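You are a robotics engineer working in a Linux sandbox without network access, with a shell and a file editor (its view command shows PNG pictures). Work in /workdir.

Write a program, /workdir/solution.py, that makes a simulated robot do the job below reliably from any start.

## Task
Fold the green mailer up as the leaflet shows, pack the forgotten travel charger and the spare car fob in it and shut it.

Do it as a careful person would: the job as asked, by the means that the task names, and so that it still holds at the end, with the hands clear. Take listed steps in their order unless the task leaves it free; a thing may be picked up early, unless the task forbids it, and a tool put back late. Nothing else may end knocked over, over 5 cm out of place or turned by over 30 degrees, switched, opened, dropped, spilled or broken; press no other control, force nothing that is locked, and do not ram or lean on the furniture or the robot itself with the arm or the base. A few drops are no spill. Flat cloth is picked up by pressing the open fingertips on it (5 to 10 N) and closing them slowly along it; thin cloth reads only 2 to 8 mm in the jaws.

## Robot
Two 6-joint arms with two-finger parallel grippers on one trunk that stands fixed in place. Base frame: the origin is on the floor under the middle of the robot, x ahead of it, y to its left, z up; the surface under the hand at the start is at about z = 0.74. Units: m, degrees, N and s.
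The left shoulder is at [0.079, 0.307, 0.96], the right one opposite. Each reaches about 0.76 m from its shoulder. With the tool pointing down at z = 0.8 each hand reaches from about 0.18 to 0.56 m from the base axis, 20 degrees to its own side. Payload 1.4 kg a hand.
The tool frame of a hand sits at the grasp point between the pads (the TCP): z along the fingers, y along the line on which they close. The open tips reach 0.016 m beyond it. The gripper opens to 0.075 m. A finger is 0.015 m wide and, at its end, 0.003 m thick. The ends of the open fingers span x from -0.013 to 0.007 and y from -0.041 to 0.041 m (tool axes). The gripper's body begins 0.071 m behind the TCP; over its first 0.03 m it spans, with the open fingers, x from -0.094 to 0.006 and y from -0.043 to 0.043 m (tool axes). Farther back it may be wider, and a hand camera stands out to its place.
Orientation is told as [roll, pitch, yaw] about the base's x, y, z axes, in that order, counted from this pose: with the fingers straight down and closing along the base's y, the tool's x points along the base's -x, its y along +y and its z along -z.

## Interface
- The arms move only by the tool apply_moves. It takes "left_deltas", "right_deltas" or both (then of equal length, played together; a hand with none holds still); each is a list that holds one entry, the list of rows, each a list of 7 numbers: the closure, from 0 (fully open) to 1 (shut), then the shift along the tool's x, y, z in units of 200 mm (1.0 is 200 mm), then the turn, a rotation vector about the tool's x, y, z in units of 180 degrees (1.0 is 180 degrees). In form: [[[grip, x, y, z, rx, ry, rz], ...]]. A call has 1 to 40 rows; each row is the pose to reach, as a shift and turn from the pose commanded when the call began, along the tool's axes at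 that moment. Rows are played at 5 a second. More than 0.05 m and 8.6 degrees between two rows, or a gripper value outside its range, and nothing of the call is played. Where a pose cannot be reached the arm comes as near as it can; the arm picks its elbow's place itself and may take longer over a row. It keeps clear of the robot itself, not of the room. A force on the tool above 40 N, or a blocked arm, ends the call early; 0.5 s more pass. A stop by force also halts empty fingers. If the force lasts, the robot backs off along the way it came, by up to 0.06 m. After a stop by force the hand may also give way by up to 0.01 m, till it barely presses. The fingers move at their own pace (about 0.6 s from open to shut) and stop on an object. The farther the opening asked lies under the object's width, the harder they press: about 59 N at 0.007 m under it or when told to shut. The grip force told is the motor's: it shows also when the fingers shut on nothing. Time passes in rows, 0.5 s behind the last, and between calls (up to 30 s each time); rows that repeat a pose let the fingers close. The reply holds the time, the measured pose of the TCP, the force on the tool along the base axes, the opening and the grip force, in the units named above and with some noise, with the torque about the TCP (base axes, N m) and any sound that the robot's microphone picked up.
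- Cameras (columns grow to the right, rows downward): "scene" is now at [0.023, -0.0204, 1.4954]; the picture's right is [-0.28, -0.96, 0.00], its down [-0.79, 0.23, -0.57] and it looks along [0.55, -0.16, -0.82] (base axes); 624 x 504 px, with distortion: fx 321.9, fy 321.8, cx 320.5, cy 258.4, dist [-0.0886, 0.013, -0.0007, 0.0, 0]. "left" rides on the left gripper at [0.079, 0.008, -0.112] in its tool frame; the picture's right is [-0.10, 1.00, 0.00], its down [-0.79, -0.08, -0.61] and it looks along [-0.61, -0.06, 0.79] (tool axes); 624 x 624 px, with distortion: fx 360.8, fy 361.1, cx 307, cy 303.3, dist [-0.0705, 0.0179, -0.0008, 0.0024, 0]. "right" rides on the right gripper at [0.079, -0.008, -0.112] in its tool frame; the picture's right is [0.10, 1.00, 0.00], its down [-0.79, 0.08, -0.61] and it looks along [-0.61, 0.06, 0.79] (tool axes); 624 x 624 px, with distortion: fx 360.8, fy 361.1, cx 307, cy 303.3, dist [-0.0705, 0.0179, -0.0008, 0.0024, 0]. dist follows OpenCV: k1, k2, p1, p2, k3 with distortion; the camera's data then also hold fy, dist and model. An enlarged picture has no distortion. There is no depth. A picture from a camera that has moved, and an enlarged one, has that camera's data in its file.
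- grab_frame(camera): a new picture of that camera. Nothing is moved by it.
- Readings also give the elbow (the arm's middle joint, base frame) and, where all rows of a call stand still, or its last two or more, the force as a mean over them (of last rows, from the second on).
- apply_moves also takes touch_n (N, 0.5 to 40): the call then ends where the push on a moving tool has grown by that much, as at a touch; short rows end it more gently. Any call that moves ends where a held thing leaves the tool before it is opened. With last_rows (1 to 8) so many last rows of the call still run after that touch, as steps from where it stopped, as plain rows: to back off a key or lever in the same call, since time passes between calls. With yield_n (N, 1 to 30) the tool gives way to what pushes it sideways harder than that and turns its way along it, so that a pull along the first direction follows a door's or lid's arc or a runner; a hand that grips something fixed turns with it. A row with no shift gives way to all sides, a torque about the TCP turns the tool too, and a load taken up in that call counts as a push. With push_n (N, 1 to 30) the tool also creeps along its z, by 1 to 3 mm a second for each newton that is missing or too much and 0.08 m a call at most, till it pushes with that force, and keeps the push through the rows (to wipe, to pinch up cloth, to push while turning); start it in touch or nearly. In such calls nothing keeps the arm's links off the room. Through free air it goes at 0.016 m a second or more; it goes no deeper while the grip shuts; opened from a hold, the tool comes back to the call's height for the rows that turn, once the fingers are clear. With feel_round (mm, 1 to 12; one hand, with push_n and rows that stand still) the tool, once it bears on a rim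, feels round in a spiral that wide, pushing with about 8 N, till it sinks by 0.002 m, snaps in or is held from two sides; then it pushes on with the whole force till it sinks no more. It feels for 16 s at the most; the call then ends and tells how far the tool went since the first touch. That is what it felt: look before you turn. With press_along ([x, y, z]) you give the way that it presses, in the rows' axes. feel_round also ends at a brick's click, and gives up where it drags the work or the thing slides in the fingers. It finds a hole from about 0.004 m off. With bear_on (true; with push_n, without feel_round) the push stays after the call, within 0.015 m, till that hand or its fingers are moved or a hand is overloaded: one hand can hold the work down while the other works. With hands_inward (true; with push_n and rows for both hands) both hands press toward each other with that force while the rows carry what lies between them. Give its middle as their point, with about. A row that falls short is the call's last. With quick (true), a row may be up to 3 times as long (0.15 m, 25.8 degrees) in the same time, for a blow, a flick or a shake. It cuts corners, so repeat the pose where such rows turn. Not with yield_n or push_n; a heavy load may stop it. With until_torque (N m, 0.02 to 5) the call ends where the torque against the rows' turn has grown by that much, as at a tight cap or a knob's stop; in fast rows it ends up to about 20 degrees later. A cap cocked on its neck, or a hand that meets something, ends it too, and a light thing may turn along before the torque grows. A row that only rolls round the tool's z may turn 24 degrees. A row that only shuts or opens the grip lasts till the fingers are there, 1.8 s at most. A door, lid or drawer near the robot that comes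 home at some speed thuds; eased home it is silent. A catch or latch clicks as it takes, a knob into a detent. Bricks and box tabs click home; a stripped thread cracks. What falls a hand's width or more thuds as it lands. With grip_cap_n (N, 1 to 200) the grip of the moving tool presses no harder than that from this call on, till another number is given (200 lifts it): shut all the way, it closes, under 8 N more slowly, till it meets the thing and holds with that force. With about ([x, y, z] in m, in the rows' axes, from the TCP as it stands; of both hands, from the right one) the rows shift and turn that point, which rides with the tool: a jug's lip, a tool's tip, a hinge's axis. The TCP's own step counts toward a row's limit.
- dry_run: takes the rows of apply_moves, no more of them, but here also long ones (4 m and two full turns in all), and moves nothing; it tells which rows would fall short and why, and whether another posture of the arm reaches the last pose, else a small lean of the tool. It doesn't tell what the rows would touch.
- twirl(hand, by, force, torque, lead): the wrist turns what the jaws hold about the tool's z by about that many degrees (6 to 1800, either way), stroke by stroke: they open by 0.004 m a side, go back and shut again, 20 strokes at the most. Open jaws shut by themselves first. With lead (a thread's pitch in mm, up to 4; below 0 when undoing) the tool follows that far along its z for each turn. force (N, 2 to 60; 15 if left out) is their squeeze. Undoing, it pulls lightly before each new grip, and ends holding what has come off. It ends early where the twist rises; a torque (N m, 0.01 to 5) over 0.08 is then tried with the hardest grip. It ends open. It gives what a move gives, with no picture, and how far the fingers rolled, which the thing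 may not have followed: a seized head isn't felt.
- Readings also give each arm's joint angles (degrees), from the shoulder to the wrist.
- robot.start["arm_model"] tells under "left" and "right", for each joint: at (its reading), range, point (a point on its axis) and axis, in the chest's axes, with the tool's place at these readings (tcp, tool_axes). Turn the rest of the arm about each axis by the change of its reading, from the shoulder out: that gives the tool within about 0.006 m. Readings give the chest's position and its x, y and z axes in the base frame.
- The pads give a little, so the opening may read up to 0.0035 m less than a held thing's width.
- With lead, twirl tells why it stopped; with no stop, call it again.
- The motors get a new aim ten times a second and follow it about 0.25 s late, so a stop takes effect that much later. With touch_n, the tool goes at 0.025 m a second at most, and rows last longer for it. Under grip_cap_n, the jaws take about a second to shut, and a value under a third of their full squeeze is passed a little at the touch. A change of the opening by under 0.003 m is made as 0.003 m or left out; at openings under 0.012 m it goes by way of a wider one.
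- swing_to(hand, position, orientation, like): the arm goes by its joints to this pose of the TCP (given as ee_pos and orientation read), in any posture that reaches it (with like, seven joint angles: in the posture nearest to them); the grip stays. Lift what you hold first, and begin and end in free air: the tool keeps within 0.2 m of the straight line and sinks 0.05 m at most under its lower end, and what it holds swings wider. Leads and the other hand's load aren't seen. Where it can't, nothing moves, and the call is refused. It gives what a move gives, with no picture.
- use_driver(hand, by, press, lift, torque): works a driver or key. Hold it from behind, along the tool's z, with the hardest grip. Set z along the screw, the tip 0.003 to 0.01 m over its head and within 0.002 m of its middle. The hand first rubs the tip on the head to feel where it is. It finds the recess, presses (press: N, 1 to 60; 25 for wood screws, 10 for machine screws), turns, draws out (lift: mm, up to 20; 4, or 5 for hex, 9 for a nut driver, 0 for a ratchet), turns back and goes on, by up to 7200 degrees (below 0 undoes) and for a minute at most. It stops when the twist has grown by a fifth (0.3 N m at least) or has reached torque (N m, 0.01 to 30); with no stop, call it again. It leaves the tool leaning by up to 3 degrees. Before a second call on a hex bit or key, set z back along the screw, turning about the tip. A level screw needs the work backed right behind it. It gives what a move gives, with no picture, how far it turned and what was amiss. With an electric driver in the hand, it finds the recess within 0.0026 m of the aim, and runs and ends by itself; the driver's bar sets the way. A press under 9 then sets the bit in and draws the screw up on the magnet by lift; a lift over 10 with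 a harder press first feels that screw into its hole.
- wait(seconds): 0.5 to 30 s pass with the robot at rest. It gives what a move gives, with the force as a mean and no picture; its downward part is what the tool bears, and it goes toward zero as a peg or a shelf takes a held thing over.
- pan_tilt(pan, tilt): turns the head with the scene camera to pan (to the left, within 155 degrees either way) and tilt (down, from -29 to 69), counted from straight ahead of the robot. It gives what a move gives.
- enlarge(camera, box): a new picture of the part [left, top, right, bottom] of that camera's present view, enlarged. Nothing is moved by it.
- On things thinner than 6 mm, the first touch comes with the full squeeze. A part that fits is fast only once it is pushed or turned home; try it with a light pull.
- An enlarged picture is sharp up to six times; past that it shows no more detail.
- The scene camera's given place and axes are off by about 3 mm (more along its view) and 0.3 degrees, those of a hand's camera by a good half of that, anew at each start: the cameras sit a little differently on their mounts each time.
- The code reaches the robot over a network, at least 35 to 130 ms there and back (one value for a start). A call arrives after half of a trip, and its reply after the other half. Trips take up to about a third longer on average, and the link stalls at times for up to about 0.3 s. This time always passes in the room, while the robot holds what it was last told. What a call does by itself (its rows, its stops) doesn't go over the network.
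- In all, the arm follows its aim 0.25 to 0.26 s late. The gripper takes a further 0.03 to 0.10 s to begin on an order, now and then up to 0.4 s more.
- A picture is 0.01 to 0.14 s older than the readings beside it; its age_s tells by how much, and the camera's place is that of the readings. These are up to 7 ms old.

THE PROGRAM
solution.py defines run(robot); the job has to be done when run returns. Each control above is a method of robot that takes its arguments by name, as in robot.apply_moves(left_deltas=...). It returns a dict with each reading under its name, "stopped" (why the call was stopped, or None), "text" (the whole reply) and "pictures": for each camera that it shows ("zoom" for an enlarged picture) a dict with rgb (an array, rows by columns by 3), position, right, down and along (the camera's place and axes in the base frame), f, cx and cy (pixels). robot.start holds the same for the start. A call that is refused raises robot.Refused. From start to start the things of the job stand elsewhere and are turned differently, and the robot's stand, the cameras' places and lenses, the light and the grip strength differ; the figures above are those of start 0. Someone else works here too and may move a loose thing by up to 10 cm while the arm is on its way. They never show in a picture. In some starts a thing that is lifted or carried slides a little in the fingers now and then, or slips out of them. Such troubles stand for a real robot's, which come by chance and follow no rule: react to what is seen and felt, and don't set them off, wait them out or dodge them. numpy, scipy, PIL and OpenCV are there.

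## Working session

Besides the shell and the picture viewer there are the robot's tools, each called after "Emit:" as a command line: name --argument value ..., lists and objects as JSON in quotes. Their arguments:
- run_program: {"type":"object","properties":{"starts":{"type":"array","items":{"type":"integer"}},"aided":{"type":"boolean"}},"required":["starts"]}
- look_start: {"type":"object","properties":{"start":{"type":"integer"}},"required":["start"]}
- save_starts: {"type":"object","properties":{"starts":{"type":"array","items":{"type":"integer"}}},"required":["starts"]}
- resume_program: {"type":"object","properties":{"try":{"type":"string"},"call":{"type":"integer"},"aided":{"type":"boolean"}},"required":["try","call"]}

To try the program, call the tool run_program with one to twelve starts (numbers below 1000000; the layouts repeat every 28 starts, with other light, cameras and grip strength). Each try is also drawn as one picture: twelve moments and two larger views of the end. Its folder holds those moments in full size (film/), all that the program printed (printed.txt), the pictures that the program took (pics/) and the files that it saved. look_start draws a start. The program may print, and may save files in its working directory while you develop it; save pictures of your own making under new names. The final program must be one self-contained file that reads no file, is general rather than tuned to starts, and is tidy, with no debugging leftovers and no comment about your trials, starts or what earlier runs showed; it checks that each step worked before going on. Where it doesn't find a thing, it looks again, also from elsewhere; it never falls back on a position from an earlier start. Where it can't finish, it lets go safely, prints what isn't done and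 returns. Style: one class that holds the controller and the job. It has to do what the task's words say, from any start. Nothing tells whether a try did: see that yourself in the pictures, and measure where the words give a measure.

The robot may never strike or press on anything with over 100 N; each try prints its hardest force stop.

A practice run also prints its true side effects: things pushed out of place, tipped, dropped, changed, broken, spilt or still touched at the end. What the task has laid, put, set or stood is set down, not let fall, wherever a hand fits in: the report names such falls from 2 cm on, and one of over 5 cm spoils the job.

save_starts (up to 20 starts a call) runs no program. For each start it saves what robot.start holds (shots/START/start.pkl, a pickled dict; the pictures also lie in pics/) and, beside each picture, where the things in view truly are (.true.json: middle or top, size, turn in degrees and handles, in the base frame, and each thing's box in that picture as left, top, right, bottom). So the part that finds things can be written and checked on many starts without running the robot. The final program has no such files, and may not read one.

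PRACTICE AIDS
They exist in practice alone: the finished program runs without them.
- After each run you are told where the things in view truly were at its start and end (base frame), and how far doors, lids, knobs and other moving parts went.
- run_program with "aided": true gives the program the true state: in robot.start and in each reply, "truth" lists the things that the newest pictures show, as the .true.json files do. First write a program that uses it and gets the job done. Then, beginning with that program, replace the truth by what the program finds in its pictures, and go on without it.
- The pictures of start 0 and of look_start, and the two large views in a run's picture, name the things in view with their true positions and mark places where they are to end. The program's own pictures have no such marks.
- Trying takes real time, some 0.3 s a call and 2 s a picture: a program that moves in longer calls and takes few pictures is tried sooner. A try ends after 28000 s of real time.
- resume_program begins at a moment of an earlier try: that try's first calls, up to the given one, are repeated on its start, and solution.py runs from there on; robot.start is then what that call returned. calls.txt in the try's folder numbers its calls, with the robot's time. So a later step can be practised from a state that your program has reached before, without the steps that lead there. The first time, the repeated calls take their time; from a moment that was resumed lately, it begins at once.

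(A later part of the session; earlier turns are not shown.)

```bash
cd /workdir; cat src/e_fold.py
```

```text
    # ------------------------------------------------------------------ the flat mailer

    def drag(self):
        """One stroke of two pressing fingertips that takes the flat mailer toward its goal."""
        mailer, turn = self.mailer, wrap(self.goal["yaw"] - self.mailer["yaw"])
        forward_reach = max(np.vstack(self.outlines(dict(mailer, x=0, yaw=yaw)))[:, 0].max()
                            for yaw in mailer["yaw"] + np.linspace(0, np.clip(turn, -45, 45), 5))
        start = vec(mailer["x"], mailer["y"], 0) + 10 * heading(mailer["yaw"] + 90)
        end = vec(min(self.goal["x"], self.back_limit - 15 - forward_reach), self.goal["y"], 0)
        shift = end + 10 * heading(self.goal["yaw"] + 90) - start
        gain = min(1.35, 60 / (abs(turn) + 1e-6), 120 / np.linalg.norm(shift))
        frames = [dict(zip("xy", start + share * gain * shift), yaw=(share - 0.5) * gain * turn - 90)
                  for share in np.linspace(0, 1, 5)]
        strokes = {}
        for hand in HANDS:
            points = [self.placed(hand, Way(vec(95, 0, CARD), np.eye(3)), frame).at for frame in frames]
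            for tilt, toward in ((20, 0), *((tilt, bearing(SHOULDER - points[2])) for tilt in (20, 33, 46))):
                strokes[hand] = [Way(point, tool(-90, 0, tilt, toward), force=3.5 * unit(point - last) - 7 * UP)
                                 for point, last in zip(points, points[:1] + points)]
                if min(self.plan(hand, way)[1] for way in strokes[hand] + [shifted(strokes[hand][0], 0, 0, 50)]) > 6:
                    break
        self.move({hand: [shifted(stroke[0], 0, 0, 50)] for hand, stroke in strokes.items()}, 230, AHEAD)
        self.move({hand: [shifted(stroke[0], 0, 0, 9), *stroke, stroke[-1]._replace(force=-3.5 * UP),
                          shifted(stroke[-1], 0, 0, 20)] for hand, stroke in strokes.items()}, 65, AHEAD)
        self.move({hand: [shifted(stroke[-1], 80, 0, 80)] for hand, stroke in strokes.items()}, 230, AHEAD)
        moved = gain / 1.35
        self.mailer = dict(mailer, x=mailer["x"] + moved * shift[0], y=mailer["y"] + moved * shift[1],
                           yaw=mailer["yaw"] + moved * turn)
        self.relocate()

    def pry(self, hand, edge, roll):
        """Kinks up a flat flap that ends at u = edge: one finger pins the card behind the crease, the
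        other grips the edge, and the hand rolls."""
        def edge_finger(u, z, force=(0, 0, 0), tilt=10):
            return Way(vec(u, 0, z), tool(-90, 0, tilt), OPEN, (0, -OPEN / 2, TIP), force)

        def pinning_finger(tilt, gap, width, force):
            return Way(vec(edge - 76.5, 0, CARD), tool(-90, 0, tilt), gap, (0, width / 2 + 1.5, TIP), force)

        landing = edge_finger(edge + 8, 0, -2 * UP)
        self.move({hand: [edge_finger(edge + 8, 30)]}, 230)
        self.move({hand: [edge_finger(edge + 8, 6), landing]}, 60)
        self.feel_table(hand, landing)
        self.move({hand: [edge_finger(edge + 8, 0, -0.8 * UP), edge_finger(edge - 1, 0, -0.8 * UP - U)]}, 50)
        edge = self.where(hand, landing.point).at[0]
        press = -27 * UP - 1.2 * U
        self.move({hand: [edge_finger(edge, 0, -1.5 * UP - 1.2 * U, 4.2), pinning_finger(4.2, OPEN, OPEN, press)]}, 80)
        self.move({hand: [pinning_finger(4.2, 0, OPEN, press)]}, squeeze=8)
        gripped = width = self.width(hand)
        if gripped > 55:
            edge += 74 - gripped
            self.move({hand: [pinning_finger(-roll * 74 / gripped, 0, gripped - 2, -27 * UP)]}, 60, squeeze=8)
            width = self.width(hand)
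        tilt = -13 if gripped > 55 else 4
        self.move({hand: [pinning_finger(tilt - 1, 0, width, -27 * UP), pinning_finger(tilt, OPEN, width, -13 * UP),
                          shifted(pinning_finger(tilt, OPEN, OPEN, 0), 4, 0, 20)]}, 60, squeeze=8)
        self.stand_by(hand, camera=-90)

    def wedge(self, hand, edge, v=0):
        """Slides the shut fingers under a kinked-up flap that ends at u = edge."""
        landing = Way(vec(edge + 14, v, 2.5), tool(-90, 0, 55), force=-1.5 * UP)
        self.move({hand: [shifted(landing, 0, 0, 45)]}, 230)
        self.move({hand: [shifted(landing, 0, 0, 7.5), landing]}, 60)
        self.feel_table(hand, landing)
        self.move({hand: [shifted(landing, 0, 0, 2.5), shifted(landing, -29, 0, 2.5)]}, 60)

    def pin_base(self, hand, way, force):
        self.move({hand: [shifted(way, 0, 0, 40)]}, 200)
        self.move({hand: [shifted(way, 0, 0, 9), way, way._replace(force=-force * UP)]}, 80)

    @staticmethod
    def behind_wall(angles, distance, tilt, force=0.0, v=0):
        """Shut fingers that push on a wall of the mailer that lies sideways, or on the lid beyond it."""
        at, inward = along_chain(U, HALF_DEPTH, (WALL, LID), angles, distance)
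        return Way(at + v * V, tool(-90, 0, tilt), force=force * inward)

    def overbend_wall(self, hand, tilts, distance, v=0):
        """Pushes a wall far past upright and keeps it there, so that it springs back to about upright."""
        def pushes(angles, effort):
            return [self.behind_wall([angle], distance, np.interp(angle, list(tilts), list(tilts.values())),
                                     effort * np.interp(angle, (15, 50, 70, 147), (0.3, 1.5, 2.5, 5.7)), v)
                    for angle in angles]

        self.move({hand: pushes(tilts, 1)}, 80)
        self.wait(9)
        self.move({hand: pushes((125, 100, 75, 55), 0)}, 100)

    def raise_back_wall(self):
        """Lifts the lid till the fingers fit behind the back wall, and folds that."""
        hand, holder = self.lid_hand, OTHER[self.lid_hand]
        pin = Way(vec(30, 0, CARD), tool(-90, 0, 53))

        def free(u, z, tilt):
            return Way(vec(u, 0, z), tool(-90, 0, tilt))

        self.pin_base(holder, pin, 15)
        if self.mailer["back"] < 28:
            self.wedge(hand, HALF_DEPTH + WALL + LID + TUCK)
            self.move({hand: [self.behind_wall((3, 3, 14), 222, 62, 0.3), self.behind_wall((10, 9, 15), 212, 72, 0.4),
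                              free(222, 74, 80), free(190, 78, 80)]}, 100)
            self.move({hand: [self.behind_wall((40, 20), 156, 78, 0.6), self.behind_wall((60, 25), 162, 74, 0.8),
                              self.behind_wall((80, 30), 168, 70, 1)] }, 120)
            approach = [self.behind_wall((55, 20), 160, 72), self.behind_wall((32, 6), 150, 78)]
        else:
            approach = [free(310, 60, 70)]
        self.move({hand: approach + [free(150, 50, 77), free(108, 19, 71)]}, 120)
        self.overbend_wall(hand, {35: 72, 50: 74, 70: 70, 90: 60, 110: 54, 125: 49, 147: 45}, 52)
        self.move({hand: [free(170, 60, 65), free(240, 90, 55)],
                   holder: [shifted(pin, 0, 0, 27), shifted(pin, 30, 0, 60)]}, 200)
        self.stand_by(camera=-90)

    @staticmethod
    def over_lid():
        """The way by which the hand on the lid's side gets over the standing lid to the base."""
        return [Way(vec(200, -20, 210), tool(-90, 20, 25)), Way(vec(170, -30, 268), tool(-90, 35, 10)),
                Way(vec(10, -30, 268), tool(-90, 35)), Way(vec(10, -20, 150), tool(-90, 40))]

    def raise_front_wall(self):
        hand, holder = OTHER[self.lid_hand], self.lid_hand
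        pin = Way(vec(15, -20, 7), tool(-90, 40))
        self.move({holder: self.over_lid()}, 230)
        self.pin_base(holder, pin, 13)
        self.wedge(hand, HALF_DEPTH + WALL, -25)
        self.overbend_wall(hand, {15: 58, 30: 62, 50: 62, 70: 60, 90: 56, 110: 54, 125: 52, 147: 50}, 54, -25)
        self.move({hand: [Way(vec(160, -20, 80), tool(-90, 0, 45))], holder: [shifted(pin, -5, 0, 35)]}, 150)
        self.move({holder: self.over_lid()[::-1]}, 230)
        self.stand_by(camera=-90)

    def turn_round(self):
        """Takes the mailer by its front wall and turns it to face the robot."""
        hand, start = self.lid_hand, self.mailer
        pinch = Way(vec(30, -HALF_DEPTH - 42 / np.tan(np.radians(start["front"])), 42), tool(0, 35), 52)
        if abs(wrap(start["yaw"] + 90)) > 45:
            self.move({hand: self.over_lid()[:3]}, 230)
        self.move({hand: [shifted(pinch, 0, 0, 110), pinch]}, 150, start)
        pinch = pinch._replace(at=vec(30, -HALF_DEPTH, 43), gap=0)
        self.pinch(hand, pinch, start)
        frames = [{"x": start["x"] + share * (self.goal["x"] - start["x"]), "y": (1 - share) * start["y"],
                   "yaw": start["yaw"] + share * wrap(-90 - start["yaw"])} for share in np.linspace(0, 1, 7)]
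        self.move({hand: [self.placed(hand, shifted(pinch, 0, 0, 1), frame) for frame in frames]}, 75, AHEAD)
        self.mailer = {**start, **frames[-1]}
        self.let_go(hand, 45, 75)

    # ------------------------------------------------------------------ holding the mailer

    def pinch(self, hand, way, frame=None):
        self.move({hand: [way._replace(gap=0)] * 4}, frame=frame)
        if not 0.8 < self.width(hand) < 14:
            raise RuntimeError(f"the {hand} hand missed its hold on the mailer")

    def let_go(self, hand, gap, distance, upward=True):
        """Takes the load off a hand that pinches the mailer, opens it and draws it back."""
        here = self.where(hand)._replace(gap=0)
        opened = here._replace(gap=gap)
        self.move({hand: [here, here, opened, opened, opened,
                          shifted(opened, 0, 0, distance) if upward else backed(opened, distance)]}, 170)
        self.holds.pop(hand, None)
        self.stand_by(hand)

    def hold_lid(self, hand, slope):
        """Pinches the lid's top corner, sets it at a slope and presses the mailer down by it."""
        if hand not in self.holds:
            corner = on_lid(LID_CORNER, self.mailer["back"], self.mailer["lid"])._replace(axes=LID_CORNER.axes, gap=66)
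            held = on_lid(LID_CORNER, slope - 1, 1)
            self.move({hand: [shifted(backed(held, 85), 50, 0, 0)._replace(gap=66), backed(corner, 80), corner,
                              held._replace(gap=66)]}, 180)
            self.pinch(hand, held)
            self.move({hand: [held._replace(force=-6 * UP)] * 2}, 70)
            self.holds[hand] = self.where(hand)._replace(force=-6 * UP), self.site()
        if OTHER[hand] in self.holds:
            self.let_go(OTHER[hand], 50, 90, upward=False)
        self.look()

    def hold_double_wall(self, hand):
        if hand not in self.holds:
            wall = DOUBLE_WALL._replace(gap=34)
            self.move({hand: [shifted(wall, 60, -20, 110), shifted(wall, 0, 0, 75), wall]}, 170)
            self.pinch(hand, wall)
            self.holds[hand] = self.where(hand)._replace(force=-3 * UP), self.site()
            self.move({hand: [self.holds[hand][0]]})
        if OTHER[hand] in self.holds:
            self.let_go(OTHER[hand], 50, 90, upward=False)
        self.look()

    # ------------------------------------------------------------------ ears and side walls

    def overbend_flap(self, hand, hinge, facing, reach, top, effort):
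        """Pushes an upright flap round its crease to the angle `top` and keeps it there. `facing` is 1
        for a flap at the back and -1 for one at the front."""
        def push(angle, force=0.0, distance=0.0):
            outward = heading(facing * (90 - angle))
            at = hinge + (reach + angle / 14) * heading(-facing * angle) + (5.5 + distance) * outward
            axes = tool(-90, 0.4 * max(angle - 70, 0), 60) if facing > 0 else tool(0, 47)
            return Way(at, axes, force=-force * outward)

        ready = push(0, distance=14)
        approach = ((75, 0, 35), (30, 0, 8)) if facing > 0 else ((60, 0, 75), (10, 0, 60))
        path = [Way(vec(270, -15, 175), tool(-90, 10))] * (facing > 0)
        self.move({hand: path + [shifted(ready, *offset) for offset in approach] + [ready]}, 210)
        self.move({hand: [push(angle, effort + angle / 70) for angle in (0, 30, 60, 90, 115, top)]}, 90)
        self.wait(5)
        self.move({hand: [push(115), push(90), push(65), shifted(push(65), 70, 0, 35)]}, 160)
        self.stand_by(hand, camera=-90 if facing > 0 else 0)

    def fold_ear(self, hand, wall, extra):
        self.hold_lid(OTHER[hand], 87)
        facing = 1 if wall == "back" else -1
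        hinge = vec(93, facing * (HALF_DEPTH + 22 / np.tan(np.radians(self.mailer[wall]))), 22)
        self.overbend_flap(hand, hinge, facing, 30, 146 + 4 * facing + extra, 0)

    @staticmethod
    def behind_side(angles, tilt, lean, gap, force):
        """The inner finger pushing near the end of the side's inner wall, the other one outside."""
        at, inward = along_chain(U, HALF_WIDTH, (WALL, RIM), angles, WALL + RIM + 51)
        axes = tool(-90, lean, tilt)
        thickness = 3 if inward @ axes[:, 1] > 0 else 0
        return Way(at, axes, gap, (5 if lean else 0, gap / 2 + thickness, TIP), force * inward)

    def roll_side(self, hand):
        """Stands a side up, rolls its inner wall over the ears and presses its tabs home."""
        holder, clicks = OTHER[hand], self.clicks
        if holder in self.latched:
            self.hold_double_wall(holder)
        else:
            self.hold_lid(holder, 87)
        held, frame = self.holds[holder]
        under = Way(vec(218, 0, 6), tool(-90, 0, 55))
        self.move({holder: [turned(shifted(held, 0, 0, 0), spin(V, 4), HALF_WIDTH * U)]}, 80, frame)
        self.move({hand: [shifted(under, 37, 0, 34)]}, 200)
        self.move({hand: [shifted(under, 34, 0, 1), under]}, 80)
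        self.move({holder: [held]}, 80, frame)
        for speed, stage in (
                (100, [((15, 6, 6), 60, 0, 0, 0.3), ((35, 10, 10), 60, 10, 0, 0.5), ((55, 18, 15), 50, 24, 0, 0.7)]),
                (80, [((75, 28, 24), 35, 35, 35, 0.8), ((88, 38, 34), 20, 35, 75, 1)]),
                (60, [((90, 46, 44), 12, 35, 75, 1.1), ((90, 57, 55), 8, 35, 75, 1.3)]),
                (60, [((90, 68, 66), 4, 35, 55, 1.5), ((90, 80, 78), 0, 35, 32, 1.5)])):
            path = [self.behind_side(*entry) for entry in stage]
            self.move({hand: path}, speed, glide=True)
            if np.linalg.norm(self.where(hand, path[-1].point).at - path[-1].at) > 18:
                raise RuntimeError("the side wall jams")
        self.move({hand: [self.behind_side((90, 90, 90), 0, 35, 9, 0)._replace(gap=0)] * 2})
        if self.width(hand) > 14:
            raise RuntimeError("the side wall does not close")
        here = self.where(hand)
        for force in (17, 24):
            if self.clicks < clicks + 2:
                self.move({hand: [here._replace(force=-6 * UP),
                                  shifted(here, 0, 0, -5)._replace(force=-force * UP)]}, 60, squeeze=10)
        if self.clicks < clicks + 2:
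            raise RuntimeError("the tabs did not click home")
        self.latch(hand)
        self.let_go(hand, 34, 75)
        self.let_go(holder, *((34, 75) if holder in self.latched else (50, 90, False)))

    def latch(self, hand):
        """Notes that a side is done, which fixes its creases."""
        angles = {f"{hand} {name}": angle for name, angle in
                  {"front ear": 90, "back ear": 90, "outer": 90, "rim": 82, "inner": 98}.items()}
        self.latched.add(hand)
        self.fixed.update(angles)
        self.mailer.update(angles, front=88, back=88)

    # ------------------------------------------------------------------ the lid

    def bend_wing(self, hand, extra):
        self.hold_lid(OTHER[hand], 90)
        self.overbend_flap(hand, vec(84.8, HALF_DEPTH, 134), 1, 35, 153 + extra, 1.3)

    def kink_tuck(self, hand):
        """Pinches the tuck flap and rolls it forward, as far as the wings allow."""
        flap = Way(vec(55, HALF_DEPTH, 202), tool(0, 65))

        def at(angle, gap=0, force=(0, 0, 0)):
            return on_lid(flap, 90, -angle / 30, angle)._replace(gap=gap, force=force)

        for holder in list(self.holds):
            self.let_go(holder, 50, 90, upward=False)
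        self.look()
        start = on_lid(flap, self.mailer["back"], self.mailer["lid"], self.mailer["tuck"])._replace(gap=50)
        self.move({hand: [backed(start, 100), start]}, 180)
        self.pinch(hand, start)
        self.move({hand: [at(angle, 0, V - 6 * UP) for angle in (15, 40, 60, 84)]}, 100)
        self.wait(5)
        self.move({hand: [at(62), at(45), at(45, 30), at(45, 30), backed(at(45, 30), 70)]}, 120)
        self.stand_by(hand)

    @staticmethod
    def on_tuck(lid, tuck, distance, force=0.0, clear=0.0):
        """A fingertip that pushes on the tuck flap's face at a distance from its crease."""
        at, inward = along_chain(V, HALF_DEPTH, (WALL, LID), (90, lid, tuck), WALL + LID + distance)
        axes = tool(0, 40, np.interp(lid + tuck, (70, 160), (0, 30)), -90)
        return Way(at - (4.5 + clear) * inward, axes, force=force * inward)

    @staticmethod
    def on_tuck_edge(lid, tuck, force=0.0, clear=0.0):
        """The fingers' slanted ridge that pushes the tuck flap's free edge toward the lid's hinge."""
        at = along_chain(V, HALF_DEPTH, (WALL, LID), (90, lid, tuck), WALL + LID + TUCK)[0]
        axes = tool(-90, np.interp(tuck, (47, 65, 90, 120), (14, 16, 23, 32)))
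        radius = at - (0, HALF_DEPTH, WALL + CARD / 2)
        push = 100 * np.cross(U, radius) / (radius @ radius) - force * unit(radius)
        return Way(at - clear * axes @ unit(vec(-1, 0, 1)), axes, 0, (-16.3, 0, TIP - 11.3), push * (force > 0))

    @staticmethod
    def backstop(force=0.0, clear=0.0, height=0.0):
        """A fingertip behind the back wall that keeps the box from sliding."""
        return Way(vec(-15, 63.5 + clear, 48 + height), tool(0, 45, 12, 90), force=-force * V)

    def set_backstop(self, hand):
        self.move({hand: [BEHIND_BOX, self.backstop(0, 31, 20), self.backstop(0, 11), self.backstop()]}, 200)

    def clear_backstop(self, hand):
        self.move({hand: [self.backstop(0, 20), self.backstop(0, 31, 40), BEHIND_BOX]}, 200)
        self.stand_by()

    def train_lid(self, hand):
        """Swings the lid down once, so that it stays half shut with the wings inside."""
        start, tuck = self.mailer["lid"], self.mailer["tuck"]
        ready = self.on_tuck(start, tuck, 24, clear=15)
        self.move({hand: [shifted(ready, 110, 0, 40), shifted(ready, 0, 0, 25), ready]}, 200)
        self.move({hand: [self.on_tuck(lid, tuck + lid / 14, 24, lid / 40) for lid in np.linspace(start, 83, 7)]}, 80)
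        self.wait(4)
        clear = self.on_tuck(44, tuck, 24, clear=35)
        self.move({hand: [self.on_tuck(62, tuck + 2, 24), self.on_tuck(44, tuck, 24), clear,
                          shifted(clear, 140, 0, 10)]}, 150)
        self.stand_by(hand)

    def curl_tuck(self, hand):
        """Bends the tuck flap further by its edge, so that a push on its face no longer slips."""
        stop, lid, tuck = OTHER[hand], self.mailer["lid"], self.mailer["tuck"]
        ready = self.on_tuck_edge(lid, tuck, clear=14)
        self.move({hand: [shifted(ready, 150, 0, 40), shifted(ready, 0, 0, 30), ready]}, 200)
        self.set_backstop(stop)
        self.move({hand: [self.on_tuck_edge(lid, tuck + 2, 0.5), self.on_tuck_edge(46, max(tuck + 5, 65), 1.8),
                          self.on_tuck_edge(44, 90, 2.5), self.on_tuck_edge(42, 122, 3.2)],
                   stop: [self.backstop(force) for force in (0, 0.5, 1, 1.8)]}, 60)
        self.wait(5)
        clear = self.on_tuck_edge(46, 66, clear=20)
        self.move({hand: [self.on_tuck_edge(44, 90, 1), self.on_tuck_edge(46, 66), clear, shifted(clear, 0, 0, 25),
                          shifted(clear, 150, 0, 40)], stop: [self.backstop()]}, 100)
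        self.clear_backstop(stop)

    def tuck_in(self, hand):
        """Pushes the tuck flap in over the front wall and the lid down till the flap stays inside."""
        stop, lid, tuck = OTHER[hand], self.mailer["lid"], self.mailer["tuck"] + 3
        ready = self.on_tuck(lid, tuck, 40, clear=35)
        self.move({hand: [shifted(ready, 150, 0, 20), ready, self.on_tuck(lid, tuck, 40, clear=8)]}, 200)
        self.set_backstop(stop)
        pushes = ((lid, tuck, 0, 0), (49, 80, 1.2, 0), (51, 92, 2.2, 0.5), (53, 112, 3.5, 2), (60, 113, 3.5, 2),
                  (67, 111, 3.5, 2))
        self.move({hand: [self.on_tuck(lid, tuck, 40, force) for lid, tuck, force, _ in pushes],
                   stop: [self.backstop(push[3]) for push in pushes]}, 55)
        clear = self.on_tuck(67, 100, 40, clear=15)
        self.move({hand: [self.on_tuck(67, 100, 40, 1), clear, shifted(clear, 0, 0, 65), shifted(clear, 150, 0, 80)],
                   stop: [self.backstop()]}, 100)
        self.clear_backstop(stop)

    def press_lid(self, hand):
        def on_top(lid, force=0.0, clear=0.0):
            at, inward = along_chain(V, HALF_DEPTH, (WALL,), (90, lid), WALL + 88)
            return Way(at - (3.5 + clear) * inward, tool(0, 38), force=force * inward)

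        lid = self.mailer["lid"]
        self.move({hand: [shifted(on_top(lid, clear=40), 110, 0, 10), on_top(lid, clear=25)]}, 200)
        self.move({hand: [on_top(lid), on_top(max(lid, 78), 3), on_top(90, 5), on_top(91, 8)]}, 60)
        self.wait(7)
        self.move({hand: [on_top(90), on_top(90, clear=70)]}, 150)
        self.stand_by(hand)
```

```bash
cd /workdir; cat mkdev.sh build.sh dev/wrap.py; cat dev/fake.py; cat dev/m.py dev/pics.py; ls runs | tail; ls dev
```

```text
#!/bin/sh
cd /workdir; ./build.sh && (cat job.py dev/wrap.py; echo "OPTIONS=dict($1)") > solution.py; python3 -c "import solution"
#!/bin/sh
cd /workdir; (cat src/a_head.py; cat src/b_arms.py src/c_eyes.py src/d_track.py src/e_fold.py src/f_job.py) > job.py; python3 -c "import job"


# ---------------- dev wrapper
import pickle,time,glob,traceback
np.set_printoptions(precision=1,suppress=True,linewidth=220)
TN={'front wall':'front','back wall':'back','lid':'lid','tuck flap':'tuck'}
for _h in HANDS: TN.update({f'{_h} front ear':f'{_h} front ear',f'{_h} back ear':f'{_h} back ear',f'{_h} lid wing':f'{_h} wing',f'{_h} outer wall':f'{_h} outer',f'{_h} wall top':f'{_h} rim',f'{_h} inner wall':f'{_h} inner'})
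def short(n): return ''.join(w[0] for w in n.split()).upper()
class Done(BaseException): pass
class Dev(MailerJob):
    def __init__(s,robot,resume=None,until=None):
        s.f=open('log.txt','w',buffering=1); s.n=0; s.t0=time.time(); s.truth={}; s.items={}; s.meta=[]; s.until=until; s.skip=None; s.shown={}
        if resume:
            d=pickle.load(open(glob.glob(f'/workdir/runs/{resume[0]}_*/state_{resume[1]}.pkl')[0],'rb')); s.skip=d.pop('what'); s.__dict__.update(d); s.robot=robot
        else: MailerJob.__init__(s,robot)
        s.note(robot.start)
    def say(s,*a): print(f"[{s.n} t{s.reading['t']:.0f}]",*a,file=s.f)
    def note(s,r):
        for t in r.get('truth') or []:
            if t['name']=='green mailer': s.truth.update(x=1000*t['centre'][0],y=1000*t['centre'][1],yaw=t['yaw'],tilt=t['tilt'])
            elif t['name'][13:] in TN: s.truth[TN[t['name'][13:]]]=t['now']
            elif t['name'].split()[-1] in ITEMS: s.items[t['name'].split()[-1]]=vec(1000*t['centre'][0],1000*t['centre'][1],t['yaw'],1000*t['centre'][2]-740)
    def call(s,name,**kw):
        s.n+=1; r=MailerJob.call(s,name,**kw); s.note(r)
        for x in r.get('text','').split('\n'):
            if any(w in x for w in('reach','heard','stopped')): s.say('  !!',x)
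        return r
    def changes(s):
        o=''
        for k,v in s.truth.items():
            if abs(v-s.shown.get(k,0))>=1.5: o+=f' {short(k) if k in CREASES else k}{v:.0f}'; s.shown[k]=v
        return o
    def move(s,paths,speed=180,frame=None,squeeze=200,glide=False):
        try: MailerJob.move(s,paths,speed,frame,squeeze,glide)
        finally:
            o=''
            for h,p in paths.items():
                w=s.where(h,p[-1].point,frame); i=lambda v:str(np.round(v).astype(int).tolist()).replace(' ','')
                o+=f" {h[0]}{i(p[-1].at)} e{i(w.at-p[-1].at)} F{i(s.reading[h+'_ft_force'])}"+(f' w{s.width(h):.1f}' if abs(s.width(h)-p[-1].gap)>1.5 else '')
            s.say(o,'|',s.changes())
    def report(s,tag):
        m,t=s.mailer,s.truth
        o=' '.join(f"{k}{m[k]:.0f}({wrap(m[k]-t.get(k,m[k])):+.1f})" for k in('x','y','yaw'))
        s.say(tag,o,' '.join(f"{short(k)}{m[k]:.0f}({m[k]-t.get(k,m[k]):+.0f})" for k in CREASES if k not in s.fixed and (abs(m[k])>3 or abs(t.get(k,0))>3)))
    def look(s,ranges=None):
        before=dict(s.mailer); t=time.process_time()
        try: MailerJob.look(s,ranges)
        finally: s.meta.append(dict(n=s.n,before=before,ranges=ranges,fixed=set(s.fixed),truth=dict(s.truth),after=dict(s.mailer),wood=dict(s.wood))); s.report(f'LOOK({time.process_time()-t:.1f}s)')
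    def relocate(s): MailerJob.relocate(s); s.report('RELOCATE')
    def read_table(s,v): MailerJob.read_table(s,v); s.say('table',s.front_edge,s.back_limit)
    def fit_item(s,v,n,m):
        f,q=MailerJob.fit_item(s,v,n,m); p=vec(*f.values()); d=p-s.items.get(n,np.r_[p,0])[:3]; d[2]=(d[2]+90)%180-90; s.say('item',n,p,'err',d,f'{q:.2f}'); return f,q
    def sight_blank(s,h):
        k=len(s.sightings[h]); MailerJob.sight_blank(s,h)
        if len(s.sightings[h])==k: s.say('no sighting',h)
    def fit_errors(s,h):
        m=MailerJob.fit_errors(s,h); s.last_fit=getattr(s,'last_fit',{}); s.last_fit[h]=(s.errors[h].copy(),m); return m
    def calibrate(s,p):
        try: MailerJob.calibrate(s,p)
        finally:
            for h,(e,m) in getattr(s,'last_fit',{}).items(): s.say('cal',h,e,'misfit',m)
    def feel_table(s,h,w):
        z=s.errors[h][8]; MailerJob.feel_table(s,h,w); s.say('  table dz %.1f'%(s.errors[h][8]-z))
    def is_packed(s,n): r=MailerJob.is_packed(s,n); s.say('packed?',n,r,s.items.get(n)); return r
    def survey(s):
        if not s.skip: MailerJob.survey(s)
    def withdraw(s): s.say('WITHDRAW'); traceback.print_exc(limit=-3,file=s.f) if __import__('sys').exc_info()[0] else 0; MailerJob.withdraw(s)
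    def attempt(s,step):
        if s.skip and step.what!=s.skip: return
        s.skip=None
        pickle.dump(dict({k:v for k,v in s.__dict__.items() if k not in('robot','f','t0','meta','until','skip')},what=step.what),open(f'state_{s.n}.pkl','wb'))
        s.say(f'=== {step.what} (wall {time.time()-s.t0:.0f})')
        if s.until and step.what.startswith(s.until): raise Done
        MailerJob.attempt(s,step)
def run(robot):
    j=Dev(robot,**OPTIONS)
    try: j.run()
    except Done: pass
    finally: pickle.dump(j.meta,open('meta.pkl','wb')); j.say('END',j.truth,j.items,'wall %.0f'%(time.time()-j.t0))
"""offline run of job.py: kinematics only. usage: fake.py START[,START] [audit]"""
import sys,pickle,json,os,time
sys.path.insert(0,'/workdir'); sys.path.insert(0,'/workdir/dev')
from job import *
import job
from model import hand_pts,poly_d,tube
from scipy.spatial import cKDTree
np.set_printoptions(precision=0,suppress=True,linewidth=200)
class Robot:
    class Refused(Exception): pass
    def __init__(s,k): s.start=pickle.load(open(f'/workdir/shots/{k}/start.pkl','rb'))
END={'kink the front':{'front':11},'kink the tuck':{'tuck':12},'raise the back':{'back':78},'raise the front':{'front':84},'turn the mailer to':{'back':71},'bend the tuck':{'tuck':44},'lower':{'lid':48},'curl':{'tuck':63},'tuck the':{'lid':68,'tuck':104},'press':{'lid':90,'tuck':90}}
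class Fake(MailerJob):
    def __init__(s,k,audit=False):
        MailerJob.__init__(s,Robot(k)); s.k=k; s.audit=audit; s.t=0; s.reading=dict(s.reading); s.w=2
        T={t['name'].split()[-1]:t for t in json.load(open(f'/workdir/shots/{k}/pics/000_scene.true.json'))['things']}
        if 'fob' not in T: T['fob']=dict(centre=[.5,-.55],yaw=30)
        f=lambda t:dict(x=1000*t['centre'][0],y=1000*t['centre'][1],yaw=t['yaw'])
        s.it={n:f(T[n]) for n in ITEMS}; s.m0=dict(dict.fromkeys(CREASES,0.),**f(T['mailer'])); s.packed=set(); s.q=dict(s.posture); s.low=(99,''); s.what=''; s.end={}; s.slow=False; s.log=[]
        s.scene=s.take_view('scene',s.reading['pictures']['scene']); s.cur=None; s.hits={}; s.n=0
    def call(s,name,**kw):
        s.t+=kw.get('seconds',.2); return dict(text='',stopped=None)
    def grab(s): return s.scene
    def find_blank(s,v): return dict(s.m0)
    def look(s,r=None):
        if r is not None: s.mailer.update(s.end)
    def relocate(s): pass
    def read_table(s,v):
        MailerJob.read_table(s,v); s.back_limit=max(665,s.front_edge+470); c=s.cells; s.room=np.minimum.reduce([c[...,0]-s.front_edge,s.back_limit-c[...,0],480-c[...,1],c[...,1]+580]).clip(0)
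    def sight_blank(s,h): s.sightings[h].append(0)
    def fit_errors(s,h): return [0]*len(s.sightings[h])
    def find_item(s,n): s.rest(); s.cur=n; return s.it[n]
    def hand_view(s,h): pass
    def item_candidates(s,v,n): return []
    def fit_item(s,v,n,m): return s.it[n],.9
    def take(s,h,n,*a):
        s.w=ITEMS[n][1]; s.log.append(f'take {n} {h[0]} {a[1:]}'); return MailerJob.take(s,h,n,*a)
    def set_down(s,h,way,frame):
        if frame is None: s.packed.add(s.cur); s.it[s.cur]=dict(x=0,y=0,yaw=0)
        else:
            w=mirrored(way) if h=='left' else way; s.it[s.cur]=dict(x=w.at[1],y=-w.at[0],yaw=bearing(w.axes[:,0])-90); s.log.append(f'parked {vec(w.at[1],-w.at[0])}')
        MailerJob.set_down(s,h,way,frame); s.w=2
    def is_packed(s,n): return n in s.packed
    def width(s,h): return 70 if s.what.startswith('kink') else s.w
    def read_pose(s,h): return s.command[h][:2] if hasattr(s,'command') else MailerJob.read_pose(s,h)
    def where(s,h,point=(0,0,TIP),frame=None):
        keep=s.command[h]; s.command[h]=(*s.ideal[h][:2],keep[2]); r=MailerJob.where(s,h,point,frame); s.command[h]=keep; return r
    def withdraw(s):
        if s.what: raise SystemError(s.what)
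    def attempt(s,step):
        s.what=step.what; s.slow=False; s.n=0
        s.end=next((dict(v) for k,v in END.items() if step.what.startswith(k)),{})
        if step.what.endswith(('ear','wing')): s.end={step.what.split('the ')[1]:93}
        MailerJob.attempt(s,step)
        if s.audit: print(f'{s.t:.0f} {step.what}')
    def move(s,paths,speed=180,frame=None,squeeze=200,glide=False):
        if squeeze==10: s.clicks+=2
        s.n+=1; s.ideal=getattr(s,'ideal',dict(s.command)); goals={}
        for h,p in paths.items():
            goals[h]=[]
            for w in p+p[-1:]*(max(map(len,paths.values()))-len(p)):
                q,m=s.plan(h,s.placed(h,w,frame))
                if m<3: print('  MARGIN',s.k,s.what,s.n,h,round(m),s.placed(h,w,frame).at,q)
                if m<s.low[0]: s.low=(round(m),s.what,s.n)
                q,_=s.plan(h,s.placed(h,w._replace(force=(0,0,0)),frame)); goals[h].append((*s.forward(h,q)[:2],w.gap))
        s.goals=goals; s.speed=speed; MailerJob.move(s,paths,speed,frame,squeeze,glide)
    def play(s,goals,speed,squeeze=200,glide=False):
        rows={h:[] for h in goals}
        for leg in zip(*s.goals.values()):
            st=[s.ideal[h] for h in goals]; tr=[turn_of(a[1].T@g[1]) for a,g in zip(st,leg)]
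            n=int(np.ceil(max(1,*(np.linalg.norm(t)/min(8,speed/10) for t in tr),*(5*np.linalg.norm(g[0]-a[0])/speed for a,g in zip(st,leg))))); s.t+=n*.2
            n*=2 if s.audit else 1
            for h,a,g,t in zip(goals,st,leg,tr):
                rows[h]+=[(a[0]+f*(g[0]-a[0]),a[1]@spin(t,f),g[2]) for f in np.arange(1,n+1)/n]; s.ideal[h]=g
        s.t+=.6
        for h in goals: s.command[h]=goals[h][-1]
        if speed<=120: s.slow=True
        hits={}; N=len(rows[h])
        def note(k,d,i):
            if k not in hits or d<hits[k][0]: hits[k]=(d,i)
        for i in range(N):
            C={}
            for h in HANDS:
                if h in rows:
                    keep=s.posture[h]; s.posture[h]=s.q[h]; q,m=s.inverse(h,*rows[h][i][:2]); s.posture[h]=keep
                    if m<1: note(f'{h[0]}:IK',m,i)
                    if m>-99: s.q[h]=q
                C[h]=s.cloud(h,s.q[h],rows[h][i][2] if h in rows else s.ideal[h][2])
                if h not in rows: continue
                X,L=C[h]; k=(X[:,2]<900)&(X[:,2]>780)
                if k.any() and X[k,0].min()<165: note(h[0]+':plate',X[k,0].min()-150,i)
                j=np.where(np.isin(L,('tip','fin')),1e4,X[:,2]).argmin()
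                if X[j,2]<748: note(f'{h[0]}:table/{L[j]}',X[j,2]-740,i)
                k=(X[:,2]<1050)&(np.abs(X[:,1])<200)
                if k.any() and X[k,0].max()>650: note(h[0]+':leaflet',665-X[k,0].max(),i)
                for n,f in s.it.items():
                    if n==s.cur and s.what.endswith((n,'way')): continue
                    d=np.linalg.norm((np.abs((X-(f['x'],f['y'],750))@spin(UP,f['yaw']))-vec(*ITEMS[n])/2).clip(0),axis=1).min()
                    if d<12: note(f'{h[0]}:{n}',d,i)
                if s.audit and s.mailer and speed>120:
                    for nm,(R,t) in s.panel_frames({**s.mailer,**(s.end if s.slow else {})}).items():
                        Y=(X-t)@R; k=np.abs(Y[:,2])<14
                        if not k.any(): continue
                        d=np.hypot(poly_d(PANELS[nm][3][:,:2],Y[k,:2]),Y[k,2])-1.5
                        for part in set(L[k][d<8]): note(f'{h[0]}:{nm}/{part}',d[L[k]==part].min(),i)
            if np.linalg.norm(C['left'][0][0]-C['right'][0][0])<450:
                d,j=cKDTree(C['left'][0]).query(C['right'][0],distance_upper_bound=30); m=d.argmin()
                if d[m]<30: note(f"arms {C['left'][1][j[m]]}/{C['right'][1][m]}",d[m],i)
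        if hits: print(f'  {s.k} {s.what} [{s.n}/{N}]',', '.join(f'{k} {d:.0f}@{i}' for k,(d,i) in hits.items()))
    HP={}
    def cloud(s,h,q,w):
        arm=s.arms[h]; turn,shift,P,W=np.eye(3),np.zeros(3),[],[]
        for p,a,c in zip(arm['points'],arm['axes'],q-arm['at']):
            P.append(turn@p+shift); W.append(turn@a); st=spin(a,c); shift,turn=shift+turn@(p-st@p),turn@st
        p,R=turn@arm['tcp']+shift,turn@arm['tool']; w=round(w/5)*5
        if w not in s.HP: X,L=hand_pts(w); k=(L!='wrist')|(X[:,2]>-170); s.HP[w]=(X[k],L[k])
        X,L=s.HP[w]
        if not s.audit: return p+X[::3]@R.T,L[::3]
        j5=p+R@vec(-44,0,-166); o=unit(P[4]-j5); T=lambda a,b,r:1000*tube(a/1000,b/1000,r/1000)
        parts=[('fore',T(P[2],P[3],36)),('j4',T(P[3]-45*W[3],P[3]+45*W[3],34)),('j45',T(P[3],j5,33)),('motor',T(j5,j5+85*o,33))]
        return np.vstack([p+X@R.T]+[x for _,x in parts]),np.concatenate([L]+[[n]*len(x) for n,x in parts])
if __name__=='__main__':
    for k in (range(28) if sys.argv[1]=='all' else map(int,sys.argv[1].split(','))):
        j=Fake(k,len(sys.argv)>2)
        try: j.run()
        except SystemError as e: print('FAILED',k,e)
        print(k,'t%.0f'%j.t,'edge',j.front_edge,j.back_limit,j.low,j.log,flush=True)
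import sys; from pics import *
# m.py cols W run_start:n,n,f3 ...   (call numbers; fK = film frame)
ims=[];lab=[]
for a in sys.argv[3:]:
    r,ns=a.split(':'); d=rundir(r); P=picmap(d)
    for n in ns.split(','):
        ims.append(cv2.imread(P[max(k for k in P if k<=int(n))] if n[0]!='f' else sorted(glob.glob(f'{d}/film/*'))[int(n[1:])])); lab.append(f'{r[4:]}:{n}')
montage(ims,int(sys.argv[1]),int(sys.argv[2]),lab)
import glob,json,cv2,numpy as np,os
def rundir(r): r=r.split('_'); return glob.glob(f'/workdir/runs/{r[0]}_start{r[1]}')[0]
def picmap(d):
    calls=[int(l.split()[0]) for l in open(d+'/calls.txt') if l.split()[3].strip(':,') in('grab_frame','enlarge')]
    fs=[f for f in sorted(glob.glob(d+'/pics/*.png'),key=lambda f:int(os.path.basename(f).split('_')[0])) if not os.path.basename(f).startswith('000')]
    return dict(zip(calls[::-1],fs[::-1]))
def load(f):
    p=json.load(open(f[:-4]+'.json')); p['rgb']=cv2.imread(f)[...,::-1].copy(); return p
def montage(ims,cols,W,labels=None):
    out=[]
    for n,i in enumerate(ims):
        i=(255*(i/255.)**.8).astype('u1'); h=int(W*504/624); k=min(W/i.shape[1],h/i.shape[0]); i=cv2.resize(i,None,fx=k,fy=k,interpolation=cv2.INTER_AREA)
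        o=np.zeros((h+1,W+1,3),'u1'); o[:i.shape[0],:i.shape[1]]=i[:h+1,:W+1]
        if labels: cv2.putText(o,labels[n],(3,18),0,.6,(0,0,255),2)
        out.append(o)
    while len(out)%cols: out.append(0*out[0])
    cv2.imwrite('/workdir/tmp/a.png',np.vstack([np.hstack(out[i:i+cols]) for i in range(0,len(out),cols)]))
043_start26
044_start26
045_start26
046_start26
047_start26
048_start26
049_start13
049_start17
049_start24
049_start4
__pycache__
blank.py
cal26.pkl
cal4.pkl
dry.pkl
exp.py
fake.py
kin.py
lib.py
m.py
model.py
mont.py
pics.py
prim.py
wrap.py
```

View /workdir/start0/pics/000_scene.png

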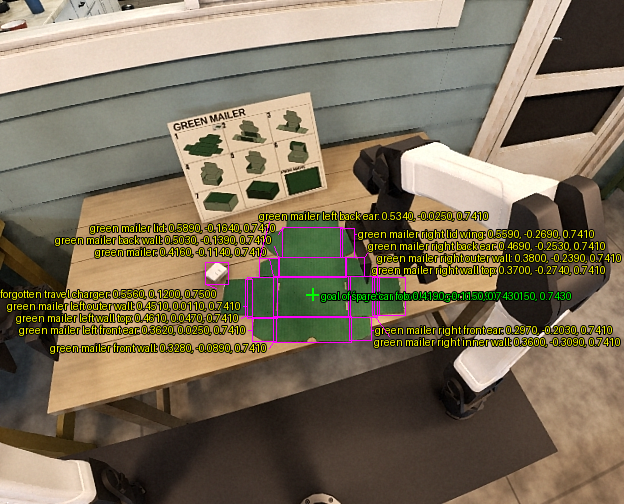

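```bash
cd /workdir; for s in 17 13; do echo "--- $s"; grep -v '|' runs/049_start$s/log.txt | cut -c1-200 | head -70; done; ls runs/049_start17 | head -20; ls runs/049_start17/pics | head
```

```text
--- 17
[5 t2] LOOK(0.3s) x454(-1.8) y-153(+3.7) yaw-104(-0.7) RBE-4(-4) RO-3(-3)
[5 t2] table 336.0 832.0
[5 t2] === learn where the hands truly are (wall 12)
[21 t29] cal left [ 0.4  0.   0.7 -0.2  2.  -2.3  2.1 -2.7  2.9 -0.2  0.1  0.1 -0.  -0.   0. ] misfit [0.8 0.6 0.6 0.4 0.7]
[21 t29] cal right [-0.9 -0.2  0.2  0.5 -2.2  2.2  0.8  0.1 -1.7  0.2  0.5 -0.4 -0.1 -0.  -0. ] misfit [0.4 0.5 0.3 0.6 0.4]
[22 t29] LOOK(0.2s) x454(-1.9) y-153(+3.8) yaw-104(-0.7) RBE-4(-4)
[22 t29] === clear the charger out of the way (wall 85)
[25 t31] item charger [640.9  26.1  22.5] err [ 2.9  1.1 -5.5] 0.75
[26 t31] item charger [869.4  90.8   2. ] err [231.4  65.8 -26. ] 0.54
[27 t31] item charger [ 864.2 -156.2   -7.5] err [ 226.2 -181.2  -35.5] 0.50
[29 t36] item charger [655.2  29.1 -69. ] err [17.2  4.1 83. ] 0.72
[29 t36] item charger [658.9  29.2 -66.5] err [20.9  4.2 85.5] 0.72
[29 t36] WITHDRAW
Traceback (most recent call last):
  File "solution.py", line 931, in make_handy
    self.park(name, frame)
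    ~~~~~~~~~^^^^^^^^^^^^^
  File "solution.py", line 919, in park
    source, target = self.take(hand, name, frame, lean, skew), self.grasp(hand, place, lean)._replace(gap=0)
                     ~~~~~~~~~^^^^^^^^^^^^^^^^^^^^^^^^^^^^^^^
  File "solution.py", line 883, in take
    raise RuntimeError(f"the {name} is no longer where it can be taken")
RuntimeError: the charger is no longer where it can be taken
[35 t45] LOOK(0.3s) x454(-1.7) y-153(+3.7) yaw-104(-0.7) RBE-4(-4) RO-3(-3)
[38 t46] item charger [640.4  26.1  22.5] err [ 2.4  1.1 -5.5] 0.75
[39 t46] item charger [870.  91.   3.] err [232.  66. -25.] 0.54
[40 t46] item charger [ 864.3 -156.4   -7.5] err [ 226.3 -181.4  -35.5] 0.50
[42 t51] item charger [658.4  30.4 -74. ] err [20.4  5.4 78. ] 0.73
[42 t51] item charger [659.8  29.5 -68.5] err [21.8  4.5 83.5] 0.73
[42 t51] WITHDRAW
Traceback (most recent call last):
  File "solution.py", line 931, in make_handy
    self.park(name, frame)
    ~~~~~~~~~^^^^^^^^^^^^^
  File "solution.py", line 919, in park
    source, target = self.take(hand, name, frame, lean, skew), self.grasp(hand, place, lean)._replace(gap=0)
                     ~~~~~~~~~^^^^^^^^^^^^^^^^^^^^^^^^^^^^^^^
  File "solution.py", line 883, in take
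    raise RuntimeError(f"the {name} is no longer where it can be taken")
RuntimeError: the charger is no longer where it can be taken
[48 t60] LOOK(0.3s) x454(-1.7) y-153(+3.6) yaw-104(-0.7) RBE-4(-4) RO-3(-3)
[51 t61] item charger [640.4  26.1  22.5] err [ 2.4  1.1 -5.5] 0.75
[52 t61] item charger [868.9  89.5  15. ] err [230.9  64.5 -13. ] 0.53
[53 t61] item charger [ 864.3 -156.4   -7.5] err [ 226.3 -181.4  -35.5] 0.50
[55 t66] item charger [659.7  29.1 -73. ] err [21.7  4.1 79. ] 0.73
[55 t66] item charger [660.6  28.1 -67.5] err [22.6  3.1 84.5] 0.73
[55 t66] WITHDRAW
Traceback (most recent call last):
  File "solution.py", line 931, in make_handy
    self.park(name, frame)
    ~~~~~~~~~^^^^^^^^^^^^^
  File "solution.py", line 919, in park
    source, target = self.take(hand, name, frame, lean, skew), self.grasp(hand, place, lean)._replace(gap=0)
                     ~~~~~~~~~^^^^^^^^^^^^^^^^^^^^^^^^^^^^^^^
  File "solution.py", line 883, in take
    raise RuntimeError(f"the {name} is no longer where it can be taken")
RuntimeError: the charger is no longer where it can be taken
[61 t75] LOOK(0.2s) x454(-1.7) y-153(+3.6) yaw-104(-0.7) RBE-4(-4) RO-3(-3)
[61 t75] WITHDRAW
Traceback (most recent call last):
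  File "solution.py", line 1399, in run
    self.attempt(step)
    ~~~~~~~~~~~~^^^^^^
  File "solution.py", line 1482, in attempt
    MailerJob.attempt(s,step)
    ~~~~~~~~~~~~~~~~~^^^^^^^^
  File "solution.py", line 1391, in attempt
    raise RuntimeError("it did not work in several tries")
RuntimeError: it did not work in several tries
[63 t77] END {'x': 456.0, 'y': -157.0, 'yaw': -103.0, 'tilt': 0, 'right inner': 0.0, 'right rim': 0.0, 'right front ear': -0.0, 'right outer': -0.0, 'left inner': 0.0, 'right back ear': 0.0, 'front': 
--- 13
[5 t4] LOOK(0.3s) x454(+5.9) y18(+2.5) yaw-11(+0.6) 
[5 t4] table 200.0 692.0
[5 t4] === learn where the hands truly are (wall 14)
[21 t31] cal left [-0.5  0.2 -0.2  0.7 -0.3 -0.8  4.9  1.9  1.1  0.7 -0.2 -0.3 -0.   0.   0. ] misfit [0.2 0.6 0.4 0.7 0.4]
[21 t31] cal right [ 0.2  0.1 -0.2 -1.1  0.6  0.5  0.4 -0.7 -0.8 -1.8  0.3 -0.1 -0.   0.2 -0. ] misfit [0.2 1.  0.5 0.4 0.4]
[22 t31] LOOK(0.2s) x454(+6.0) y18(+2.5) yaw-11(+0.6) 
[22 t31] === clear the charger out of the way (wall 87)
[25 t33] item charger [273.1 415.4 -15. ] err [ 5.1  1.4 -3. ] 0.78
[27 t35] item charger [271.9 419.9 -14. ] err [ 3.9  5.9 -2. ] 0.85
[27 t35] item charger [272.3 419.8 -13. ] err [ 4.3  5.8 -1. ] 0.85
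[27 t35] WITHDRAW
Traceback (most recent call last):
  File "solution.py", line 931, in make_handy
    self.park(name, frame)
    ~~~~~~~~~^^^^^^^^^^^^^
  File "solution.py", line 919, in park
    source, target = self.take(hand, name, frame, lean, skew), self.grasp(hand, place, lean)._replace(gap=0)
                     ~~~~~~~~~^^^^^^^^^^^^^^^^^^^^^^^^^^^^^^^
  File "solution.py", line 883, in take
    raise RuntimeError(f"the {name} is no longer where it can be taken")
RuntimeError: the charger is no longer where it can be taken
[33 t41] LOOK(0.3s) x454(+5.9) y18(+2.5) yaw-11(+0.6) 
[36 t43] item charger [273.  415.6 -16. ] err [ 5.   1.6 -4. ] 0.78
[38 t46] item charger [272.5 420.6 -10.5] err [4.5 6.6 1.5] 0.85
[38 t46] item charger [271.8 419.9 -15. ] err [ 3.8  5.9 -3. ] 0.85
[46 t58] item charger [352.5 472.8  37.5] err [6.5 3.8 3.5] 0.77
[47 t58] LOOK(0.2s) x454(+5.9) y18(+2.5) yaw-11(+0.6) 
[47 t58] === clear the fob out of the way (wall 152)
[50 t60] item fob [ 534.4 -339.8  -62.5] err [6.4 4.2 3.5] 0.84
[52 t63] item fob [ 534.4 -338.8  -68. ] err [ 6.4  5.2 -2. ] 0.86
[52 t63] item fob [ 536.5 -338.7  -61.5] err [8.5 5.3 4.5] 0.82
[60 t76] item fob [ 556.  -330.1   -5.5] err [ 5.   4.9 -1.5] 0.85
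[61 t76] LOOK(0.3s) x454(+5.9) y18(+2.5) yaw-11(+0.6) 
[61 t76] === turn the flat mailer sideways (wall 195)
[61 t76] END {'x': 448.0, 'y': 16.0, 'yaw': -12.0, 'tilt': 0, 'left back ear': 0.0, 'left rim': 0.0, 'left outer': -0.0, 'left inner': 0.0, 'left wing': 0.0, 'back': -0.0, 'left front ear': -0.0, 'lid
calls.txt
film
film.png
log.txt
meta.pkl
pics
printed.txt
solution.py
state_22.pkl
state_5.pkl
000_left.json
000_left.png
000_right.json
000_right.png
000_scene.json
000_scene.png
003_scene.json
003_scene.png
004_scene.json
004_scene.png
```

```bash
cd /workdir; grep -n 'item ' runs/049_start4/log.txt runs/049_start24/log.txt | cut -c1-140; python3 dev/m.py 4 400 049_17:25,29 049_13:25,27,50,52 049_4:25,27
```

```text
runs/049_start4/log.txt:16:[25 t31] item charger [518.6 192.  -81.5] err [1.6 1.  1.5] 0.88
runs/049_start4/log.txt:17:[26 t31] item charger [ 607.7 -715.4  -30. ] err [  90.7 -906.4   53. ] 0.49
runs/049_start4/log.txt:18:[27 t31] item charger [ 855.4 -723.2    7. ] err [ 338.4 -914.2  -90. ] 0.60
runs/049_start4/log.txt:20:[29 t35] item charger [516.1 193.  -81.5] err [-0.9  2.   1.5] 0.89
runs/049_start4/log.txt:21:[29 t35] item charger [516.1 192.8 -82.5] err [-0.9  1.8  0.5] 0.89
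runs/049_start4/log.txt:28:[37 t49] item charger [560.3 275.2   0. ] err [3.3 3.2 5. ] 0.80
runs/049_start4/log.txt:29:[38 t49] item charger [ 610.2 -715.7  -36. ] err [  53.2 -987.7  -31. ] 0.48
runs/049_start4/log.txt:30:[39 t49] item charger [ 853.6 -723.     0. ] err [ 296.6 -995.     5. ] 0.59
runs/049_start4/log.txt:34:[43 t51] item fob [ 415.6 -403.6   30. ] err [ 0.6  1.4 -1. ] 0.90
runs/049_start4/log.txt:36:[45 t54] item fob [ 414.6 -407.9   28.5] err [-0.4 -2.9 -2.5] 0.80
runs/049_start4/log.txt:37:[45 t54] item fob [ 416.6 -404.8   32. ] err [1.6 0.2 1. ] 0.83
runs/049_start4/log.txt:55:[57 t68] item fob [ 415.8 -452.7  -13. ] err [-0.2  3.3 -1. ] 0.86
runs/049_start4/log.txt:56:[58 t68] item fob [224.  531.3   0. ] err [-192.   987.3   12. ] 0.33
runs/049_start4/log.txt:58:[60 t71] item fob [ 416.5 -454.9   -9.5] err [0.5 1.1 2.5] 0.78
runs/049_start4/log.txt:59:[60 t71] item fob [ 416.5 -454.8   -8.5] err [0.5 1.2 3.5] 0.78
runs/049_start4/log.txt:66:[68 t83] item fob [ 410.  -472.1  -30. ] err [-0.   2.9 -1. ] 0.85
runs/049_start4/log.txt:67:[69 t83] item fob [225.8 531.2   0. ] err [-184.2 1006.2   29. ] 0.33
runs/049_start24/log.txt:16:[25 t32] item charger [862.    0.4   7.5] err [ 359.  -227.6  -40.5] 0.53
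runs/049_start24/log.txt:17:[26 t32] item charger [505.2 233.6  42. ] err [ 2.2  5.6 -6. ] 0.76
runs/049_start24/log.txt:18:[27 t32] item charger [ 860.7 -129.4   50. ] err [ 357.7 -357.4    2. ] 0.51
runs/049_start24/log.txt:20:[29 t35] item charger [510.2 236.9 -45. ] err [ 7.2  8.9 87. ] 0.75
runs/049_start24/log.txt:21:[29 t35] item charger [507.1 238.6  47. ] err [ 4.1 10.6 -1. ] 0.76
runs/049_start24/log.txt:28:[37 t48] item charger [862.2   0.4   7.5] err [ 279.2 -272.6   11.5] 0.54
runs/049_start24/log.txt:29:[38 t48] item charger [590.5 280.    0. ] err [7.5 7.  4. ] 0.73
runs/049_start24/log.txt:30:[39 t48] item charger [ 860.8 -130.1   46. ] err [ 277.8 -403.1   50. ] 0.51
runs/049_start24/log.txt:34:[43 t50] item fob [ 681.2 -387.9  -67.5] err [1.2 4.1 4.5] 0.84
runs/049_start24/log.txt:35:[44 t50] item fob [ 447.2 -715.1  -12. ] err [-232.8 -323.1   60. ] 0.59
runs/049_start24/log.txt:37:[46 t54] item fob [ 685.2 -385.9  -72. ] err [5.2 6.1 0. ] 0.84
runs/049_start24/log.txt:38:[46 t54] item fob [ 696.3 -382.9  -45.5] err [16.3  9.1 26.5] 0.61
runs/049_start24/log.txt:45:[54 t68] item fob [ 598.  -416.5  -16. ] err [ 1.   3.5 -1. ] 0.84
```

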